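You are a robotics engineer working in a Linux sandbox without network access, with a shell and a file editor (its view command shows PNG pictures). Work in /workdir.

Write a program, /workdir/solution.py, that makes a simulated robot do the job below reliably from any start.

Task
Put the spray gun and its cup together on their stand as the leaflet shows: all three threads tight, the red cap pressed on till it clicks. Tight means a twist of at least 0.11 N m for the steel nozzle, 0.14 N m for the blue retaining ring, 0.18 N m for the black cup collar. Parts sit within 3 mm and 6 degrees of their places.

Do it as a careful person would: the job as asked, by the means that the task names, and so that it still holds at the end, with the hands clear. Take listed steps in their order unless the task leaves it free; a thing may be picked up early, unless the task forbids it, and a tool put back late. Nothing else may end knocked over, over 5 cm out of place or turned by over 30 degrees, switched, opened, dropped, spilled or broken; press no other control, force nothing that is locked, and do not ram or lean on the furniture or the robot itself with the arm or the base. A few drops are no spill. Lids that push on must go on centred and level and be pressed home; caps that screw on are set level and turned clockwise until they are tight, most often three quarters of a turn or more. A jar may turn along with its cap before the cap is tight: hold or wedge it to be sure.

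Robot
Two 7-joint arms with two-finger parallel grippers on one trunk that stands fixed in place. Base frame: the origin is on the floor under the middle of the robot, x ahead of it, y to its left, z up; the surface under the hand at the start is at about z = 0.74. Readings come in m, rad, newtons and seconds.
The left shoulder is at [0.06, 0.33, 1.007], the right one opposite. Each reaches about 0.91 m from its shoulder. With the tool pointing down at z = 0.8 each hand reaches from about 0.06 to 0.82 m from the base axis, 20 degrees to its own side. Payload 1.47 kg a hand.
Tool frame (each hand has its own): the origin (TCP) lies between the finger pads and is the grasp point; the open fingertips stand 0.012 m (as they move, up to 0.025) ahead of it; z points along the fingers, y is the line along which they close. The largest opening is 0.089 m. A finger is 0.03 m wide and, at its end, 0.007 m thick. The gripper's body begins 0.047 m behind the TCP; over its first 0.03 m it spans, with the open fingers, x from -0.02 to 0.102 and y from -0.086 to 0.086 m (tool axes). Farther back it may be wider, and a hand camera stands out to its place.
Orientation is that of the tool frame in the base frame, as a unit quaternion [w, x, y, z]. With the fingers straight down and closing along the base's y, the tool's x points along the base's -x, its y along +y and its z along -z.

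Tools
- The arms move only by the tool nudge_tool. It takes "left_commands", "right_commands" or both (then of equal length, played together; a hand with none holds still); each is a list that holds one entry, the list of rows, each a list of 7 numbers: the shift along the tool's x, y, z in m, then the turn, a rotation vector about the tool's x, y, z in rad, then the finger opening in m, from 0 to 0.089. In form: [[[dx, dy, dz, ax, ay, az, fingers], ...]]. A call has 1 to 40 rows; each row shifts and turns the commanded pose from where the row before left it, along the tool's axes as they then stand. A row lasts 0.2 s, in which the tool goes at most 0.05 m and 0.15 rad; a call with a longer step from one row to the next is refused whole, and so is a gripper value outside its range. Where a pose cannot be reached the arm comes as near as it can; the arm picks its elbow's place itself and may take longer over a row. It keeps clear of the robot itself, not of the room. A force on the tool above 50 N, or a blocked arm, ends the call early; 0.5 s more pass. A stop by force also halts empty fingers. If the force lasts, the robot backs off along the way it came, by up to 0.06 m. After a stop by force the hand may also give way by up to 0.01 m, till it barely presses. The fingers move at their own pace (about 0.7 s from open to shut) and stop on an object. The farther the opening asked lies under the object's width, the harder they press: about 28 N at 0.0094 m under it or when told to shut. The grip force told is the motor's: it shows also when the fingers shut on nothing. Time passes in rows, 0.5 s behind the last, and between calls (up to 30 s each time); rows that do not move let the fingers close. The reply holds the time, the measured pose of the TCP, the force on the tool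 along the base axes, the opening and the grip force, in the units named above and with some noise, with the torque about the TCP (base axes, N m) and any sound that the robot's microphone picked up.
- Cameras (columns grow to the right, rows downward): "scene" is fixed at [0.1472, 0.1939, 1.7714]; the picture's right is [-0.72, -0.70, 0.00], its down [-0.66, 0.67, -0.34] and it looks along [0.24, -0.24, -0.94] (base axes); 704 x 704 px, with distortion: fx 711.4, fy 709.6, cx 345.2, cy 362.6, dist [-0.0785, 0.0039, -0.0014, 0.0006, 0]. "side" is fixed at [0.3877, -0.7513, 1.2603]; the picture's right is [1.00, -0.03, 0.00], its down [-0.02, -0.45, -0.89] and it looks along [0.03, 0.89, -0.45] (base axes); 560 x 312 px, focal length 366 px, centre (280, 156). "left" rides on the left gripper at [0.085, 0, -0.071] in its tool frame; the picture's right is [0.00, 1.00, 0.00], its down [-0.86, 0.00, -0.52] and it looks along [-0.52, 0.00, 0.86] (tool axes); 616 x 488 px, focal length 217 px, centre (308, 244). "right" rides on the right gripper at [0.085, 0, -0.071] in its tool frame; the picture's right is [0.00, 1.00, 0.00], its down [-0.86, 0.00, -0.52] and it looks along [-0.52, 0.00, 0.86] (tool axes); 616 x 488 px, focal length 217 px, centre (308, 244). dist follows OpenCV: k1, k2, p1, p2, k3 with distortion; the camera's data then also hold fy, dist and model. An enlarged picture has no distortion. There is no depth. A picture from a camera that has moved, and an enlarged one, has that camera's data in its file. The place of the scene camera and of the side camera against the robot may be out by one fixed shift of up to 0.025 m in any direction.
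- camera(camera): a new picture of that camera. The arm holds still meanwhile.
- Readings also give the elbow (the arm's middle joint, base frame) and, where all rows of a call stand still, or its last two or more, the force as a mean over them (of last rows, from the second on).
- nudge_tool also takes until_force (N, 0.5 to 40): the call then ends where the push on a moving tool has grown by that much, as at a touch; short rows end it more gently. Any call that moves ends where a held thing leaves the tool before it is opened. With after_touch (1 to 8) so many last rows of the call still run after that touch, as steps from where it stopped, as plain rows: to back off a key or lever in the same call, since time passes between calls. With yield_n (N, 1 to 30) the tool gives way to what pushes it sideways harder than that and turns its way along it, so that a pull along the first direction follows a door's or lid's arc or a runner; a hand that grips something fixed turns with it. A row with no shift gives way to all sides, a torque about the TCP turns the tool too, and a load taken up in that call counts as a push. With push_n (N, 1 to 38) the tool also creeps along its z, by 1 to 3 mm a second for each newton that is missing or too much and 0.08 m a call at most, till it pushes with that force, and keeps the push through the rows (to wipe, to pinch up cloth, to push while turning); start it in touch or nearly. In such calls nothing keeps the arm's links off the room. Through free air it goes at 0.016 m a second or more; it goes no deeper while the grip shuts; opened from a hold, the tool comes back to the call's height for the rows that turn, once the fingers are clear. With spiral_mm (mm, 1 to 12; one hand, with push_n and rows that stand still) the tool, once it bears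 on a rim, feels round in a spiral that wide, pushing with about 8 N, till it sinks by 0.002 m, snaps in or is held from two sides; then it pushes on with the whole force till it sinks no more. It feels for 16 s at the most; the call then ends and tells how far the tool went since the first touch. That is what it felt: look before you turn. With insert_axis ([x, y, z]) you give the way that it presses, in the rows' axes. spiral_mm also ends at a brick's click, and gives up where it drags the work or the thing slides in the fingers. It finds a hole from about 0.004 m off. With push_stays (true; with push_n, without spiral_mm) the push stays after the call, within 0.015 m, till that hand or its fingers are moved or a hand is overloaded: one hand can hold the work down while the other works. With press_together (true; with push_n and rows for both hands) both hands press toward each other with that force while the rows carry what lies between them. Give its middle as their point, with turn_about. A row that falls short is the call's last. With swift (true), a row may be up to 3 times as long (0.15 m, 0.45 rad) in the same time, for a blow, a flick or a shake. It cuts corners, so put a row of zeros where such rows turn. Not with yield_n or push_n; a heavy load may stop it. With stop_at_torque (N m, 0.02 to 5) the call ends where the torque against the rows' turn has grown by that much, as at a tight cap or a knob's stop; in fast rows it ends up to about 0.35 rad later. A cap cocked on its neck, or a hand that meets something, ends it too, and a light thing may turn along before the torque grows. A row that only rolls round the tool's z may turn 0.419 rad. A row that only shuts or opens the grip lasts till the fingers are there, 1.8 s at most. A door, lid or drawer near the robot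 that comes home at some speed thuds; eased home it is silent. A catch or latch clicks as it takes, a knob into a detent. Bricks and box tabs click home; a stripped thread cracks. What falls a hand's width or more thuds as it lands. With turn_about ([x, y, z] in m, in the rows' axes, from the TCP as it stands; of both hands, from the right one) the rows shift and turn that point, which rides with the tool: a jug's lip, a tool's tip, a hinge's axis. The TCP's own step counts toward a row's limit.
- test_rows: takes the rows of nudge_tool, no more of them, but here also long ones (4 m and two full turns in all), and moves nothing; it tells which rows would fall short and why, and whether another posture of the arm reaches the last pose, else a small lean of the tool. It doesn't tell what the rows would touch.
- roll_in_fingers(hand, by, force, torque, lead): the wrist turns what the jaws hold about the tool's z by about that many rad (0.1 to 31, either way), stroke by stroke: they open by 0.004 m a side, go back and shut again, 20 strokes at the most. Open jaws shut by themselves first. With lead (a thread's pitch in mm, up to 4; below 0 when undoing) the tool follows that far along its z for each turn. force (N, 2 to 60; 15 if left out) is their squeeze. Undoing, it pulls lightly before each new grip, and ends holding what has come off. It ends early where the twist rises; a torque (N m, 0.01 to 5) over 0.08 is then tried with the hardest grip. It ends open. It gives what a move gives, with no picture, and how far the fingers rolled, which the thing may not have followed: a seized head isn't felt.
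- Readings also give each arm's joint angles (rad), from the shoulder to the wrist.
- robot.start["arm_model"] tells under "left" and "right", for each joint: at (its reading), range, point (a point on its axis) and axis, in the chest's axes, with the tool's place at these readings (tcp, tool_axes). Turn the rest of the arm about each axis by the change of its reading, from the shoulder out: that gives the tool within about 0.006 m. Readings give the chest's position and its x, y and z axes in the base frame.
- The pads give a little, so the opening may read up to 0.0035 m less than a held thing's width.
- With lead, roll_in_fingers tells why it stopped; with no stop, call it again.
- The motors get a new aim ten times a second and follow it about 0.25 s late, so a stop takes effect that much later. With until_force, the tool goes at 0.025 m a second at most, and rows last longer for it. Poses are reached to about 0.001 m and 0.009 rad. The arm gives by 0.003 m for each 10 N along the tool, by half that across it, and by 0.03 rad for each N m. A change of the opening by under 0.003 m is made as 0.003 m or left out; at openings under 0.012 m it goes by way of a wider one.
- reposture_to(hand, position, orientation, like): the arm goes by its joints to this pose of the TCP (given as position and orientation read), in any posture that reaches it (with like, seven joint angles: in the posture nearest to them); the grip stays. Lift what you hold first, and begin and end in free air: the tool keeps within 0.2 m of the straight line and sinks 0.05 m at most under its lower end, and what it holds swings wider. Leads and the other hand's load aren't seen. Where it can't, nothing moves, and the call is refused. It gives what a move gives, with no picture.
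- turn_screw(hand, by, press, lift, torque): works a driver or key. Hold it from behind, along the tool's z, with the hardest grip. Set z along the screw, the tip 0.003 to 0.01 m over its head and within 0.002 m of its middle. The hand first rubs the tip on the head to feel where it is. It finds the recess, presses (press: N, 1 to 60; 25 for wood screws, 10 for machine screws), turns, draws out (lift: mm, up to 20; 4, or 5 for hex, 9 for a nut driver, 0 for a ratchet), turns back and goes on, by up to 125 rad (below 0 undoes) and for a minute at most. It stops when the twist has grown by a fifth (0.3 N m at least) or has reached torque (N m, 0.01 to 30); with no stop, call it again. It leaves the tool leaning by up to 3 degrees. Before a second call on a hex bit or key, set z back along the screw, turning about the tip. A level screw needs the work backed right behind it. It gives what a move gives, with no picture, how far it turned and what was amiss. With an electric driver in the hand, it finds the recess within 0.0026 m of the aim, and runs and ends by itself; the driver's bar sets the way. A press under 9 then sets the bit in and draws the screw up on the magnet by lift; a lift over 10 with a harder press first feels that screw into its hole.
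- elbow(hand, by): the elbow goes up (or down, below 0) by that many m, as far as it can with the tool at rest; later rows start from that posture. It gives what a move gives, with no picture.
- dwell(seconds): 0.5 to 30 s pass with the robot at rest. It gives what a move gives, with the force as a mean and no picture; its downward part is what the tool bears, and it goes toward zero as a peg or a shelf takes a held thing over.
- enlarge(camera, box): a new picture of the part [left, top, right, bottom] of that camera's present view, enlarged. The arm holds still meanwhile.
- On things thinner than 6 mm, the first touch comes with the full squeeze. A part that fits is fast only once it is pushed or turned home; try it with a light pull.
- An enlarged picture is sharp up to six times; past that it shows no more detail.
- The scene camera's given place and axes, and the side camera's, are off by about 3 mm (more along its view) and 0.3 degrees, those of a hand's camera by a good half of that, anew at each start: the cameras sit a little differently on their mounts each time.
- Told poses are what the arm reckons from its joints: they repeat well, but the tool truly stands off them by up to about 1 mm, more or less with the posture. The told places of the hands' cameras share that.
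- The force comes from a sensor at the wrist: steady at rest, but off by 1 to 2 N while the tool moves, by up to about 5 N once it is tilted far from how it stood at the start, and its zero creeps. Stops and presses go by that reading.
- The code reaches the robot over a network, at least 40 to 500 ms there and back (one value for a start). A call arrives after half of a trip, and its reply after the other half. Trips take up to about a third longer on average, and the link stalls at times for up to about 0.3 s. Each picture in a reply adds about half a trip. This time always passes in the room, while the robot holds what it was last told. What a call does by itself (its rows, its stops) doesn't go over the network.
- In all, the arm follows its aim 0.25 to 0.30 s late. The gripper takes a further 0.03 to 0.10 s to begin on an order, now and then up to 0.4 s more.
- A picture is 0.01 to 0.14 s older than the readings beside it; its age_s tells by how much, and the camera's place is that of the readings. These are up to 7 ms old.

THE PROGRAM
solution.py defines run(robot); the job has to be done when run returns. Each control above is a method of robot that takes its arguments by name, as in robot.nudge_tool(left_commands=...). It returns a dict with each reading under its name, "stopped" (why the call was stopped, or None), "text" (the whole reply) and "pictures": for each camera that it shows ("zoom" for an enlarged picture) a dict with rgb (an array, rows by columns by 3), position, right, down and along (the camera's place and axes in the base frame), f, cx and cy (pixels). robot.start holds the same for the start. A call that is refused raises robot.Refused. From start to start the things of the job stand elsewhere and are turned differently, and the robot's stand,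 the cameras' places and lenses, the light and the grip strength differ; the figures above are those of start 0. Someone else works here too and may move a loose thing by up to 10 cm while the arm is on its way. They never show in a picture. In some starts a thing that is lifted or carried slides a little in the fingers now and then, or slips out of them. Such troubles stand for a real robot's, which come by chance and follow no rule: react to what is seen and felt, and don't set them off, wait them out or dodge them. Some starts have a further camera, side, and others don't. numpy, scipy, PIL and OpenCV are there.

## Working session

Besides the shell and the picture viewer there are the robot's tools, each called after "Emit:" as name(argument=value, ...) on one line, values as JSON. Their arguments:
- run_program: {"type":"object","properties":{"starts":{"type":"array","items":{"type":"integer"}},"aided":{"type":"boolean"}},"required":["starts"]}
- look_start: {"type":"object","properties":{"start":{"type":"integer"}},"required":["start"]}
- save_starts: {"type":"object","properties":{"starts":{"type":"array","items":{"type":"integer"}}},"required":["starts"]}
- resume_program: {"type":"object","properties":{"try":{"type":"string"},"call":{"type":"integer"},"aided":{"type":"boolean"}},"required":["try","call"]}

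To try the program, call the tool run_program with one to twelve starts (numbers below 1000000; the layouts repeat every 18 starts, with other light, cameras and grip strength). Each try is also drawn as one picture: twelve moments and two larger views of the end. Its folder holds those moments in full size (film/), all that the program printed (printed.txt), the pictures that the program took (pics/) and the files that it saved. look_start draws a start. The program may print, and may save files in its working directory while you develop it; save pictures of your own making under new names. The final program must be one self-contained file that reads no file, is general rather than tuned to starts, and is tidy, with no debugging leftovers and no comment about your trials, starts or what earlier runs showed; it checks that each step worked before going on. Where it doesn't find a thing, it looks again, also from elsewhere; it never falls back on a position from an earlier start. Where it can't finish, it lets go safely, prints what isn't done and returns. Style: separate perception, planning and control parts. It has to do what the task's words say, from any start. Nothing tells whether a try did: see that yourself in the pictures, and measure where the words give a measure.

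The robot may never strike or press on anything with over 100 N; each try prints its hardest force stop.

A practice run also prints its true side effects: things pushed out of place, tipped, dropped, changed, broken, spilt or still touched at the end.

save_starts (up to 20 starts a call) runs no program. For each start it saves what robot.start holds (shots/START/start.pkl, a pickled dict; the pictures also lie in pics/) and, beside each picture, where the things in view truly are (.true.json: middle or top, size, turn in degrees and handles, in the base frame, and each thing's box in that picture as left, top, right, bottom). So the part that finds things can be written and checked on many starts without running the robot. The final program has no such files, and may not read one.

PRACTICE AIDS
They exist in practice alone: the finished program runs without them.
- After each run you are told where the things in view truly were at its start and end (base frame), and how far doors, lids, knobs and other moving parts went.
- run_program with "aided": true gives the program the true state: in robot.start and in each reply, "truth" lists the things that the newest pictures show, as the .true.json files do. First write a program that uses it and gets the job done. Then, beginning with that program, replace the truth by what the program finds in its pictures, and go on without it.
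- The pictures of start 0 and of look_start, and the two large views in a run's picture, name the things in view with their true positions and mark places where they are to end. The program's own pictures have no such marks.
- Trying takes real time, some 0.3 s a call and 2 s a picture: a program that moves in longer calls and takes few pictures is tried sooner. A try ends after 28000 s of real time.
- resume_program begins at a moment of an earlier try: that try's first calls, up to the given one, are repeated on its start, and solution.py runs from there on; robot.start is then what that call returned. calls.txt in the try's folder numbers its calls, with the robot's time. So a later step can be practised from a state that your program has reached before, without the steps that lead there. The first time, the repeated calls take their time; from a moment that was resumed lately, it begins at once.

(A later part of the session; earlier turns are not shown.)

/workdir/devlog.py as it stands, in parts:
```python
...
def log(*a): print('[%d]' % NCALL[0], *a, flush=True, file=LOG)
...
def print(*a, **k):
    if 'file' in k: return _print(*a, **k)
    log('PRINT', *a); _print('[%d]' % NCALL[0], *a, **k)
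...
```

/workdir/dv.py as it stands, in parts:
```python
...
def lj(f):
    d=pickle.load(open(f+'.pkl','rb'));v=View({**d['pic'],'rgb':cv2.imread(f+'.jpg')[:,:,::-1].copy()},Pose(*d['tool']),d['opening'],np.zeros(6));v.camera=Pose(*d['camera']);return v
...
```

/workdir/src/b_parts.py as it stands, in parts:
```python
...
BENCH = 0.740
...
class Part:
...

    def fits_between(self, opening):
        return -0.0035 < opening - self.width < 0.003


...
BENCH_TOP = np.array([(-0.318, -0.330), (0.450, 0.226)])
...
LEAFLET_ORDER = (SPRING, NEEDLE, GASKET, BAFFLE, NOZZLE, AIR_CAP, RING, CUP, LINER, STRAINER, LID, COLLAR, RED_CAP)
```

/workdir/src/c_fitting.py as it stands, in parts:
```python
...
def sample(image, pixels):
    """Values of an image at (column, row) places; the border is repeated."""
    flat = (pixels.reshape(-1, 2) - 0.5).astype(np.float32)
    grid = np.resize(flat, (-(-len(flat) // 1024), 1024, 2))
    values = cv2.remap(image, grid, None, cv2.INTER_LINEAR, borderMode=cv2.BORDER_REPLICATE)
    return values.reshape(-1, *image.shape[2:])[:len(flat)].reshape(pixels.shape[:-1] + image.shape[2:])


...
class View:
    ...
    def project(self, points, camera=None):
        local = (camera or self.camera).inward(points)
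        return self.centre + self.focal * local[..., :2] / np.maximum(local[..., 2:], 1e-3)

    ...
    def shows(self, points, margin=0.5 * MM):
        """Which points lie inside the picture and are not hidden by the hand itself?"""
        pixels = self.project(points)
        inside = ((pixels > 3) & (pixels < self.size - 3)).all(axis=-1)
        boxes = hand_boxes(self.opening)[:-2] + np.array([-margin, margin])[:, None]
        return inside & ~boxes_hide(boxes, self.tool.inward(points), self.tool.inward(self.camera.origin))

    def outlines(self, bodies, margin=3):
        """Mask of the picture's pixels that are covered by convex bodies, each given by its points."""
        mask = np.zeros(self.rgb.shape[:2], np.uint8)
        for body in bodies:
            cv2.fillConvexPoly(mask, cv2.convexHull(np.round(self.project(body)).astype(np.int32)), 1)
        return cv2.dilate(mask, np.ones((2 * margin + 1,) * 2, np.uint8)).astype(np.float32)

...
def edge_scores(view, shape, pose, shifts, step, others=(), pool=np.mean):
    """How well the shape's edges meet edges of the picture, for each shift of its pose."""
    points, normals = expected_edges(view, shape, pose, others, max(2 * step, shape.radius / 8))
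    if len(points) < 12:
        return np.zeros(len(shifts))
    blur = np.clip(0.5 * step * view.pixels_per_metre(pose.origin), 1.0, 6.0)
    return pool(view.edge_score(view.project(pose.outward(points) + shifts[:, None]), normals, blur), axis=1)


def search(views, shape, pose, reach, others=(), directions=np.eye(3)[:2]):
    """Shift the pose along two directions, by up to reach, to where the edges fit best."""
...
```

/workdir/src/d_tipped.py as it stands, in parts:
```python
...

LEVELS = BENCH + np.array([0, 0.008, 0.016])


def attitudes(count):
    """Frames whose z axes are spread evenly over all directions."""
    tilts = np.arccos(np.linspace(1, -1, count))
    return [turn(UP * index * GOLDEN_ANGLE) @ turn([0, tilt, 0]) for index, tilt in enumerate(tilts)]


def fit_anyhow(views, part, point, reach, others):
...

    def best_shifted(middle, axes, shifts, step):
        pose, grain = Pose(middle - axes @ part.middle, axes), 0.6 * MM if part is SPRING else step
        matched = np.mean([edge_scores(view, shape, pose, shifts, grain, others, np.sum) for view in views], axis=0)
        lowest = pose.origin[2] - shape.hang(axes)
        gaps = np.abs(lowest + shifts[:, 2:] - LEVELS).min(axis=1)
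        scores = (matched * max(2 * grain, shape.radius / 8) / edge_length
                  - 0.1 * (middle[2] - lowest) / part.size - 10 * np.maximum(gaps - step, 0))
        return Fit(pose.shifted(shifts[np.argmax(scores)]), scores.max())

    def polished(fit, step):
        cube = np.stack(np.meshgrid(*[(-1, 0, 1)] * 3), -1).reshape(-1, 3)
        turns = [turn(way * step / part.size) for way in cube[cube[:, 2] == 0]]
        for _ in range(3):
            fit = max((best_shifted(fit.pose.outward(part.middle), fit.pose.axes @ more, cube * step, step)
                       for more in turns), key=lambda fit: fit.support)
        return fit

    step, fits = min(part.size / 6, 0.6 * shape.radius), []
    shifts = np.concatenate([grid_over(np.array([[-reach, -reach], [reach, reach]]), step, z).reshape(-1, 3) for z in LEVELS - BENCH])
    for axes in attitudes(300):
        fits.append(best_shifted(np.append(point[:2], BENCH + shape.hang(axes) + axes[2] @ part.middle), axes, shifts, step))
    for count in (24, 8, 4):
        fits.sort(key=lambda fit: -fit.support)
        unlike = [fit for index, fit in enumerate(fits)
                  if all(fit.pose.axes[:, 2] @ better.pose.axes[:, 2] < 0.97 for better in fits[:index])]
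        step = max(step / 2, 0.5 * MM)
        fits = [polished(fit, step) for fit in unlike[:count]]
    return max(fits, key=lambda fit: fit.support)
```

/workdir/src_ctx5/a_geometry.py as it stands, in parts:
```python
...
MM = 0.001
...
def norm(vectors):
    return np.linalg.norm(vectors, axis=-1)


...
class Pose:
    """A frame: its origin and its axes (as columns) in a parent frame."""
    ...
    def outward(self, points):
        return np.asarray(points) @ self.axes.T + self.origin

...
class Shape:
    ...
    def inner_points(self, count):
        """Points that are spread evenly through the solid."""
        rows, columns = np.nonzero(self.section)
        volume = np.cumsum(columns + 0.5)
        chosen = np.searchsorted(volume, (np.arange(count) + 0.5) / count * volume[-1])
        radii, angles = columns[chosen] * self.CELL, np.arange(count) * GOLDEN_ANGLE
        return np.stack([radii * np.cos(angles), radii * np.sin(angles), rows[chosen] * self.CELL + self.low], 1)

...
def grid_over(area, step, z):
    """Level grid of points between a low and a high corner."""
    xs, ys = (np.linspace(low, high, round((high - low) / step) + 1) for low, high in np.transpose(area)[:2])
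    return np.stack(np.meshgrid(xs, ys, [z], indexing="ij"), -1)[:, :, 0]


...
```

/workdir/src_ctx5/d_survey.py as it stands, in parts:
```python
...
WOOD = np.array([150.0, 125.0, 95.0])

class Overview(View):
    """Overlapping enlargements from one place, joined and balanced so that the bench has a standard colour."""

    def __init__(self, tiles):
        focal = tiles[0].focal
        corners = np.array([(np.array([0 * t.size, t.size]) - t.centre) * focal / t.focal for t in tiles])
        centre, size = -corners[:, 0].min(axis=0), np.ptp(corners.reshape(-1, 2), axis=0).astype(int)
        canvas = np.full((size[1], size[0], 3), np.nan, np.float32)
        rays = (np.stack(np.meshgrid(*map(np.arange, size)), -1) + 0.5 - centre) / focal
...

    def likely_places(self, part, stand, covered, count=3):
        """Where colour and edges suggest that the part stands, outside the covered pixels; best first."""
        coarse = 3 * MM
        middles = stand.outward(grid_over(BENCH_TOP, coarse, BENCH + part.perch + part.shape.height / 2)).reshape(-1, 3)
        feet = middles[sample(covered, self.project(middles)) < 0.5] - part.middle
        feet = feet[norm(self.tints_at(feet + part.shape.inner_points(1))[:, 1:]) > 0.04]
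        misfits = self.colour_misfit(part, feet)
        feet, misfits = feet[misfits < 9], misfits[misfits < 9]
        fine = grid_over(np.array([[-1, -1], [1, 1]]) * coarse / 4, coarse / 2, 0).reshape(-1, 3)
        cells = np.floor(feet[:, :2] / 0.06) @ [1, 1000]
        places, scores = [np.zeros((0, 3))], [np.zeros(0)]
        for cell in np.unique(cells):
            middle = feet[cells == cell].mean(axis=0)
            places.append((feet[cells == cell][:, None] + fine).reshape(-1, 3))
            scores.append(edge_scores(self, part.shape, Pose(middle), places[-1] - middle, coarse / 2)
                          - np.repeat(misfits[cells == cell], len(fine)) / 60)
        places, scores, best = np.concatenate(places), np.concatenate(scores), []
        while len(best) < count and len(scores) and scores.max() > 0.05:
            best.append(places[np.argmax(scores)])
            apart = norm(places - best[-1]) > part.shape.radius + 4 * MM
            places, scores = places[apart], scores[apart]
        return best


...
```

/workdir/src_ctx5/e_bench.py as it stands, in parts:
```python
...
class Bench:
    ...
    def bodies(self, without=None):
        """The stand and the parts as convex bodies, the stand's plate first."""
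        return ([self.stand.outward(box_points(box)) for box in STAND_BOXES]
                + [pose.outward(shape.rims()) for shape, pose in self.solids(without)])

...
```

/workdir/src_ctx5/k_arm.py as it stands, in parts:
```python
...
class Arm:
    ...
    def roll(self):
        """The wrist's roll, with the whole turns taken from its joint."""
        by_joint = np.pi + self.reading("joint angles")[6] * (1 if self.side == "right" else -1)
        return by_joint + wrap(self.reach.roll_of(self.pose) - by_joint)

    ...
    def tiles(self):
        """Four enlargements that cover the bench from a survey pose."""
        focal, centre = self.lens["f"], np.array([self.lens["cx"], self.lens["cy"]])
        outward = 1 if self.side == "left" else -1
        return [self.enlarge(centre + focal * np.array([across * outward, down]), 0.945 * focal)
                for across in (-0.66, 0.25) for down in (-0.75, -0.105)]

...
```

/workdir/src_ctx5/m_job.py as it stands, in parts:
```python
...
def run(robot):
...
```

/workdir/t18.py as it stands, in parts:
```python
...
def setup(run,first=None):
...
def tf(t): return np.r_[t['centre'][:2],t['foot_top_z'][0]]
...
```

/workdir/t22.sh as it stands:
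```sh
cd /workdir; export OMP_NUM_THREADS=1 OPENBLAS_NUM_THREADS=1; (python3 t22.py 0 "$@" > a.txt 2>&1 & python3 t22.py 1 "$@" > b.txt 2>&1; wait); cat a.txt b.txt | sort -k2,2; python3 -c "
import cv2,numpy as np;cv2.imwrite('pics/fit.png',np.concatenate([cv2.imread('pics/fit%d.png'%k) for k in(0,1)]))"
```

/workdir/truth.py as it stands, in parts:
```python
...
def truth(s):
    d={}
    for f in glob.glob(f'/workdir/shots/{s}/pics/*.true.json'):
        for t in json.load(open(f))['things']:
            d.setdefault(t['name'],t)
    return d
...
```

View /workdir/pics/a.png

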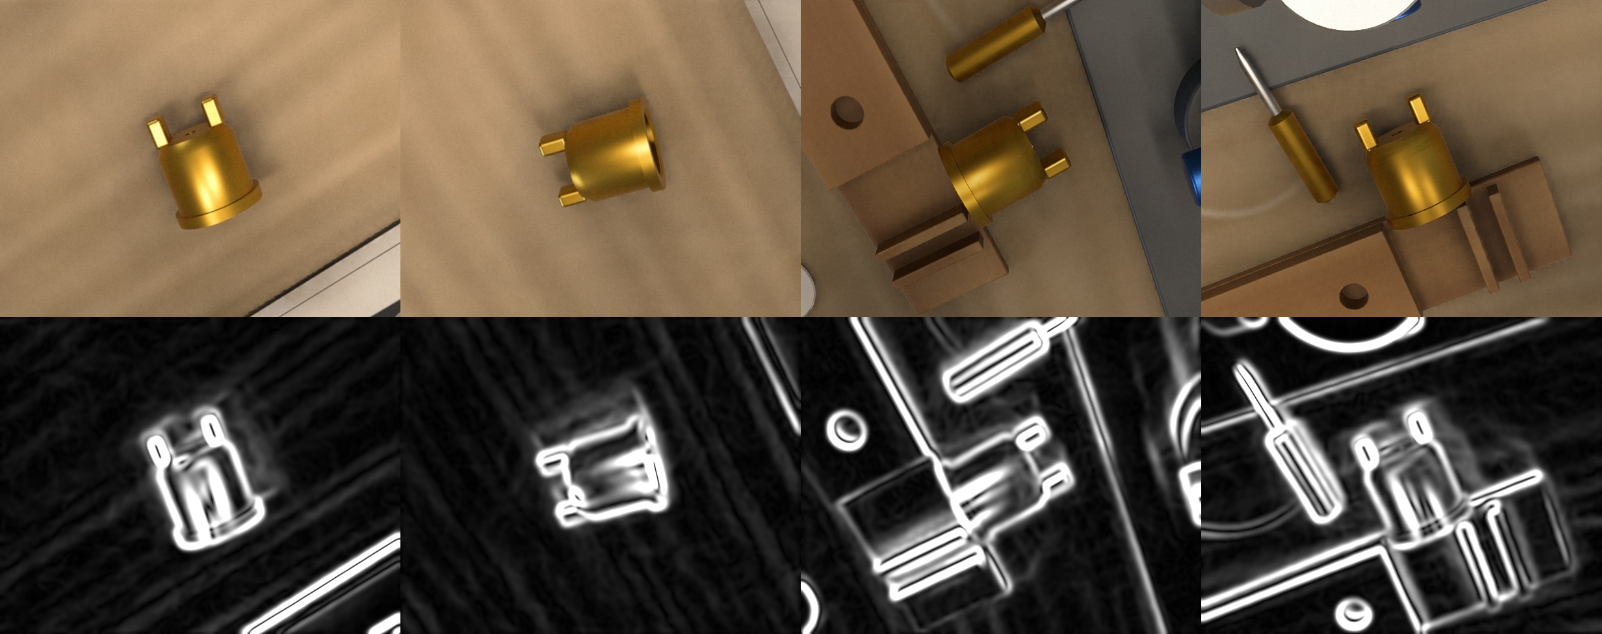

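```bash
cd /workdir && python3 - <<'E'
s=open('src/d_survey.py').read()
old=s[s.index("class Overview(View):"):s.index("    def likely_places(")]
new='''class TintedView(View):
    """A view whose colours are told against those of the bench's wood."""

    def balance(self, points, colours):
        """Scale the colours so that most of these points on the bench get the given ones."""
        ratios = (colours + 1) / (sample(self.rgb.astype(np.float32), self.project(points)) + 1)
        self.rgb = (self.rgb * np.median(ratios[self.shows(points)], axis=0)).astype(np.float32)
        red, green, blue = cv2.split(np.log((cv2.GaussianBlur(self.rgb, (0, 0), 1) + 8) / (WOOD + 8)))
        self.tints = np.stack([(red + green + blue) / 3, red - green, green - blue], -1).astype(np.float32)

    def tints_at(self, points):
        """Colours against wood at points in space; zero where the picture does not show them."""
        flat = points.reshape(-1, 3)
        return (sample(self.tints, self.project(flat)) * self.shows(flat)[:, None]).reshape(points.shape)

    def colour_misfit(self, part, feet, axes=np.eye(3)):
        """Squared distance, in tolerances, of the colour found from the part's, if it were at these feet."""
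        inside = feet[..., None, :] + part.shape.inner_points(24) @ axes.T
        return part.colour_misfit(sample(self.tints, self.project(inside)).mean(axis=-2))


class Overview(TintedView):
    """Overlapping enlargements from one place, joined into one picture of the bench."""

    def __init__(self, tiles):
        focal = tiles[0].focal
        corners = np.array([(np.array([0 * t.size, t.size]) - t.centre) * focal / t.focal for t in tiles])
        centre, size = -corners[:, 0].min(axis=0), np.ptp(corners.reshape(-1, 2), axis=0).astype(int)
        canvas = np.full((size[1], size[0], 3), np.nan, np.float32)
        rays = (np.stack(np.meshgrid(*map(np.arange, size)), -1) + 0.5 - centre) / focal
        for tile in tiles:
            pixels = rays * tile.focal + tile.centre
            covered = ((pixels > 0) & (pixels < tile.size)).all(axis=-1)
            colours, before = sample(tile.rgb.astype(np.float32), pixels[covered]), canvas[covered]
            shared = ~np.isnan(before[:, 0])
            if shared.any():
                colours *= np.median((before[shared] + 1) / (colours[shared] + 1), axis=0)
            canvas[covered] = np.where(shared[:, None], before, colours)
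        picture = {**tiles[0].picture, "rgb": np.nan_to_num(canvas), "f": focal, "cx": centre[0], "cy": centre[1]}
        super().__init__(picture, tiles[0].tool, tiles[0].opening, np.zeros(6))
        self.camera = tiles[0].camera
        self.balance(grid_over(np.array([[0.38, -0.28], [0.68, 0.40]]), 5 * MM, BENCH).reshape(-1, 3), WOOD)

'''
print(len(old),len(new))
E
python3 - <<'E'
exec(open('/workdir/dv.py').read())
import re,os
os.chdir('/workdir')
for d in('104','102'):
    L=open(f'runs/026_start{d}/log.txt').read();m=re.search(r"DROP brass air cap.*\n.*look (v\d+)\n(?:.*\n)??.*look (v\d+)",L)
    V=[lj(f'runs/026_start{d}/'+m[k]) for k in(1,2)]
    t=[t for t in pickle.load(open(f'runs/026_start{d}/'+m[2]+'.pkl','rb'))['truth'] if 'air' in t['name']][0];print(t)
E
```

```text
2422 2628
{'name': 'brass air cap', 'centre': [0.624, -0.118, 0.754], 'size': [0.031, 0.031, 0.037], 'yaw': -104.0, 'tilt': 95, 'foot_top_z': [0.736, 0.772]}
{'name': 'brass air cap', 'centre': [0.444, -0.034, 0.754], 'size': [0.031, 0.031, 0.037], 'yaw': 96.0, 'tilt': 95, 'foot_top_z': [0.734, 0.774]}
```

```bash
cd /workdir && python3 - <<'E'
s=open('src/c_fitting.py').read()
s=s.replace("1.0, 6.0)","1.0, 9.0)")
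open('src/c_fitting.py','w').write(s)
s=open('src/d_tipped.py').read()
s=s.replace("""grain, others, np.sum) for""","""grain, others, total) for""")
s=s.replace("""    def best_shifted(""","""    def total(scores, axis):
        return np.maximum(scores, -0.25).sum(axis)

    def best_shifted(""")
open('src/d_tipped.py','w').write(s)
E
time bash t22.sh "air cap" lid spring
```

```text
102 cap tilt 95/94 sc 0.27 err [-3.9 -0.1 -0.6] low -1.1 sup 0.58 17s
104 cap tilt 95/69 sc 0.16 err [6.8 0.7 5.5] low 0.2 sup 0.31 21s
105 lid tilt 126/124 sc 0.21 err [-0.5  0.5 -0.1] low -0.6 sup 0.74 18s
101 spring tilt 90/88 sc 0.22 err [-0.1  3.1  0. ] low 8.2 sup 0.32 38s
102 spring tilt 90/91 sc 0.19 err [-1.1  0.4 -0.1] low 0.1 sup 0.33 31s
103 spring tilt 90/92 sc 0.29 err [-1.1 -1.3  0.2] low 0.2 sup 0.28 32s
104 spring tilt 90/90 sc 0.27 err [-1.1 -1.8 -0.1] low 0.2 sup 0.38 29s
105 spring tilt 90/85 sc 0.21 err [-0.4 -0.1 -0.5] low -1.0 sup 0.41 27s
106 spring tilt 90/88 sc 0.31 err [ 0.2 -0.1 -0. ] low 0.2 sup 0.28 26s
107 spring tilt 90/83 sc 0.24 err [ 1.8 -1.4 -1.1] low -1.9 sup 0.34 26s
108 spring tilt 90/91 sc 0.29 err [-0.3  0.3 -0.2] low 0.0 sup 0.31 26s
real	2m43.635s
user	4m3.733s
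sys	0m1.012s
```

```bash
cd /workdir && sed -i 's|min(part.size / 6, 0.6 \* shape.radius)|min(part.size / 10, 0.5 * shape.radius)|; s/attitudes(300)/attitudes(600)/' src/d_tipped.py && time bash t22.sh "air cap" lid cup nozzle
```

```text
102 cap tilt 95/102 sc 0.21 err [-5.2 -0.9  0.8] low -0.5 sup 0.42 39s
104 cap tilt 95/95 sc 0.37 err [ 4.3 -1.4  0.8] low 0.3 sup 0.60 32s
107 cup tilt 90/86 sc 0.32 err [ 1.3 -0.7  1.7] low 0.2 sup 0.46 31s
108 cup tilt 90/89 sc 0.34 err [-2.2  0.3 -0.5] low -0.4 sup 0.44 31s
105 lid tilt 126/124 sc 0.21 err [-0.4  0.5  0.1] low -0.4 sup 0.76 33s
101 nozzle tilt 118/118 sc 0.52 err [-0.3  0.1 -0.8] low -0.7 sup 0.74 36s
102 nozzle tilt 90/89 sc 0.48 err [ 0.5  0.1 -0.7] low -0.3 sup 0.70 34s
real	2m22.957s
user	3m12.740s
sys	0m0.869s
```

```bash
cd /workdir && python3 - <<'E'
s=open('src/d_tipped.py').read()
s=s.replace('''def attitudes(count):''','''def bench_tints(overviews, stand, bodies):
    """A grid over the bench, and each overview's colours there; NaN where the hand or a body is in the way."""
    points = stand.outward(grid_over(BENCH_TOP, TINT_STEP, BENCH + 0.008))
    layers = []
    for view in overviews:
        tints = view.tints_at(points)
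        hidden = (tints == 0).all(axis=-1) | (sample(view.outlines(bodies), view.project(points)) > 0)
        layers.append(np.where(hidden[..., None], np.nan, tints))
    return points, np.array(layers)


def new_things(points, tints, former_tints, part, last_place, count=3):
    """Places where something has turned up that may be a lost part; the likeliest first."""
    former = np.concatenate([np.nan_to_num(former_tints), 0 * np.nan_to_num(former_tints[:1])])
    change = np.min([norm((tints - np.roll(layer, shift, (0, 1))) / [0.3, 0.07, 0.07]) for layer in former
                     for shift in ((0, 0), (1, 0), (-1, 0), (0, 1), (0, -1))], axis=0)
    evidence = np.clip(change - 0.6, 0, 1) / (1 + part.colour_misfit(tints) / 30)
    seen = np.isfinite(evidence).sum(axis=0)
    score = cv2.GaussianBlur(np.nansum(evidence, axis=0) / (1 + seen / 2), (0, 0), 0.4 * part.size / TINT_STEP)
    score /= 1 + norm((points - last_place)[..., :2]) / 0.3
    places = []
    while len(places) < count and score.max() > 0.01:
        places.append((points.reshape(-1, 3)[np.argmax(score)], score.max()))
        score[norm(points - places[-1][0]) < part.size + 0.015] = 0
    return places


def attitudes(count):''')
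s=s.replace('''LEVELS = ''','''TINT_STEP = 2 * MM
LEVELS = ''')
open('src/d_tipped.py','w').write(s)
s=open('src/b_parts.py').read()
s=s.replace('''    def fits_between(self''','''    def colour_misfit(self, tints):
        """Squared distance, in tolerances, of colours from its own."""
        tolerance = np.array([0.17, 0.025, 0.03]) + np.array([0.15, 0.15, 0.2]) * np.hypot(*self.colour[1:])
        return (((tints - self.colour) / tolerance) ** 2).sum(axis=-1)

    def fits_between(self''')
open('src/b_parts.py','w').write(s)
s=open('src/d_survey.py').read()
old=s[s.index('        """Squared distance, in tolerances, of the colour found'):s.index('    def likely_places')]
s=s.replace(old,'''        """How unlike the part's colour the picture is, if the part stood at these feet."""
        inside = feet[..., None, :] + part.shape.inner_points(24)
        return part.colour_misfit(sample(self.tints, self.project(inside)).mean(axis=-2))

''')
open('src/d_survey.py','w').write(s)
E
cat > t23.py <<'E'
# change detection test
from t18 import *
N={p.name:p for p in LEAFLET_ORDER}
def run_one(run,k,names=None):
    O,B,T,firsts=setup(run);T={**truth(int(run.split('start')[1])%18),**T}
    for p in LEAFLET_ORDER: B.loose[p]=Pose(tf(T[p.name]))
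    tall=lambda without=None:[b for i,b in enumerate(B.bodies(without)) if i not in(0,9)]
    _,former=bench_tints(O,B.stand,tall())
    O2,_,T2,_=setup(run,k);out=[]
    first={p:B.loose[p].origin for p in LEAFLET_ORDER}
    for p in LEAFLET_ORDER:
        t=T2.get(p.name);del B.loose[p]
        if t and t['tilt']<5: B.loose[p]=Pose(tf(t))
    for p in LEAFLET_ORDER:
        t=T2.get(p.name)
        if t and t['centre'][2]>0.7 and (t['tilt']>5 or names and p.name in names):
            pts,now=bench_tints(O2,B.stand,tall(p))
            C=new_things(pts,now,former,p,first[p],4)
            print(run,k,p.name,t['tilt'],' | '.join('%.2f %dmm'%(s,1000*norm((c-t['centre'])[:2])) for c,s in C),flush=True)
if __name__=='__main__':
    for run in('027_start113','027_start115','027_start120'):
        for k in(-1,-2,-3,-4): run_one(run,k)
    for i in range(101,109): run_one('026_start%d'%i,-1)
E
python3 t23.py
```

```text
027_start113 -1 steel nozzle 90 0.58 3mm | 0.19 290mm | 0.13 507mm | 0.09 571mm
027_start113 -2 steel nozzle 90 0.58 2mm | 0.20 290mm | 0.14 509mm | 0.14 384mm
027_start113 -3 steel nozzle 90 0.59 3mm | 0.29 185mm | 0.29 272mm | 0.22 241mm
027_start113 -4 steel nozzle 90 0.37 3mm | 0.20 280mm | 0.19 290mm | 0.18 248mm
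027_start115 -1 needle spring 90 0.41 1mm | 0.07 428mm | 0.04 484mm | 0.03 454mm
027_start115 -2 needle spring 90 0.42 1mm | 0.10 427mm | 0.10 473mm | 0.08 524mm
027_start115 -3 needle spring 90 0.37 0mm | 0.33 114mm | 0.33 118mm | 0.30 107mm
027_start115 -4 needle spring 90 0.39 1mm | 0.27 115mm | 0.22 109mm | 0.19 403mm
027_start120 -1 paint needle 72 0.30 8mm | 0.09 438mm | 0.08 37mm | 0.05 408mm
027_start120 -2 paint needle 72 0.29 8mm | 0.11 421mm | 0.09 532mm | 0.08 37mm
027_start120 -3 paint needle 72 0.30 6mm | 0.13 39mm | 0.10 136mm | 0.08 434mm
027_start120 -4 paint needle 72 0.30 8mm | 0.11 435mm | 0.10 403mm | 0.09 37mm
026_start101 -1 needle spring 90 0.47 230mm | 0.40 62mm | 0.37 321mm | 0.33 247mm
026_start101 -1 white gasket 21 0.58 9mm | 0.35 97mm | 0.34 178mm | 0.27 26mm
026_start101 -1 black baffle ring 180 0.63 1mm | 0.45 172mm | 0.34 89mm | 0.32 115mm
026_start101 -1 steel nozzle 118 0.65 5mm | 0.44 174mm | 0.33 166mm | 0.26 170mm
026_start101 -1 blue retaining ring 20 0.49 9mm | 0.38 105mm | 0.25 49mm | 0.20 142mm
026_start102 -1 needle spring 90 0.41 373mm | 0.38 344mm | 0.36 277mm | 0.32 322mm
026_start102 -1 paint needle 83 0.54 44mm | 0.31 87mm | 0.23 2mm | 0.12 60mm
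026_start102 -1 steel nozzle 90 0.61 4mm | 0.44 84mm | 0.37 93mm | 0.34 76mm
026_start102 -1 brass air cap 95 0.53 4mm | 0.38 41mm | 0.31 34mm | 0.16 205mm
026_start103 -1 needle spring 90 0.48 103mm | 0.41 0mm | 0.38 294mm | 0.29 111mm
026_start103 -1 white gasket 44 0.64 4mm | 0.32 30mm | 0.31 367mm | 0.27 440mm
026_start103 -1 black baffle ring 180 0.74 5mm | 0.34 305mm | 0.30 193mm | 0.28 457mm
026_start103 -1 blue retaining ring 90 0.57 3mm | 0.31 42mm | 0.25 332mm | 0.16 397mm
026_start104 -1 needle spring 90 0.49 3mm | 0.47 92mm | 0.47 109mm | 0.46 95mm
026_start104 -1 brass air cap 95 0.59 2mm | 0.19 230mm | 0.18 155mm | 0.15 111mm
026_start105 -1 needle spring 90 0.56 4mm | 0.30 428mm | 0.26 575mm | 0.25 181mm
026_start105 -1 paint needle 90 0.29 489mm | 0.24 12mm | 0.14 532mm | 0.11 481mm
026_start105 -1 yellow cup lid 126 0.45 11mm | 0.18 54mm | 0.17 138mm | 0.13 111mm
026_start106 -1 needle spring 90 0.54 37mm | 0.43 1mm | 0.38 58mm | 0.25 413mm
026_start106 -1 paint needle 90 0.36 84mm | 0.25 19mm | 0.16 139mm | 0.11 384mm
026_start106 -1 white gasket 44 0.64 5mm | 0.33 40mm | 0.32 428mm | 0.31 453mm
026_start106 -1 red spout cap 180 0.73 1mm | 0.33 166mm | 0.25 256mm | 0.21 136mm
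026_start107 -1 needle spring 90 0.47 1mm | 0.25 233mm | 0.19 457mm | 0.18 257mm
026_start107 -1 blue retaining ring 90 0.48 2mm | 0.19 41mm | 0.11 255mm | 0.11 362mm
026_start107 -1 grey outer cup 90 0.19 420mm | 0.09 406mm | 0.08 659mm | 0.07 499mm
026_start107 -1 red spout cap 180 0.50 3mm | 0.16 221mm | 0.15 349mm | 0.10 376mm
026_start108 -1 needle spring 90 0.59 109mm | 0.58 136mm | 0.53 114mm | 0.45 2mm
026_start108 -1 paint needle 90 0.33 98mm | 0.29 79mm | 0.24 192mm | 0.16 256mm
026_start108 -1 white gasket 21 0.62 134mm | 0.61 12mm | 0.54 163mm | 0.36 142mm
026_start108 -1 grey outer cup 90 0.47 12mm | 0.25 135mm | 0.15 148mm | 0.15 254mm
026_start108 -1 green strainer 144 0.56 6mm | 0.39 126mm | 0.18 230mm | 0.16 221mm
```

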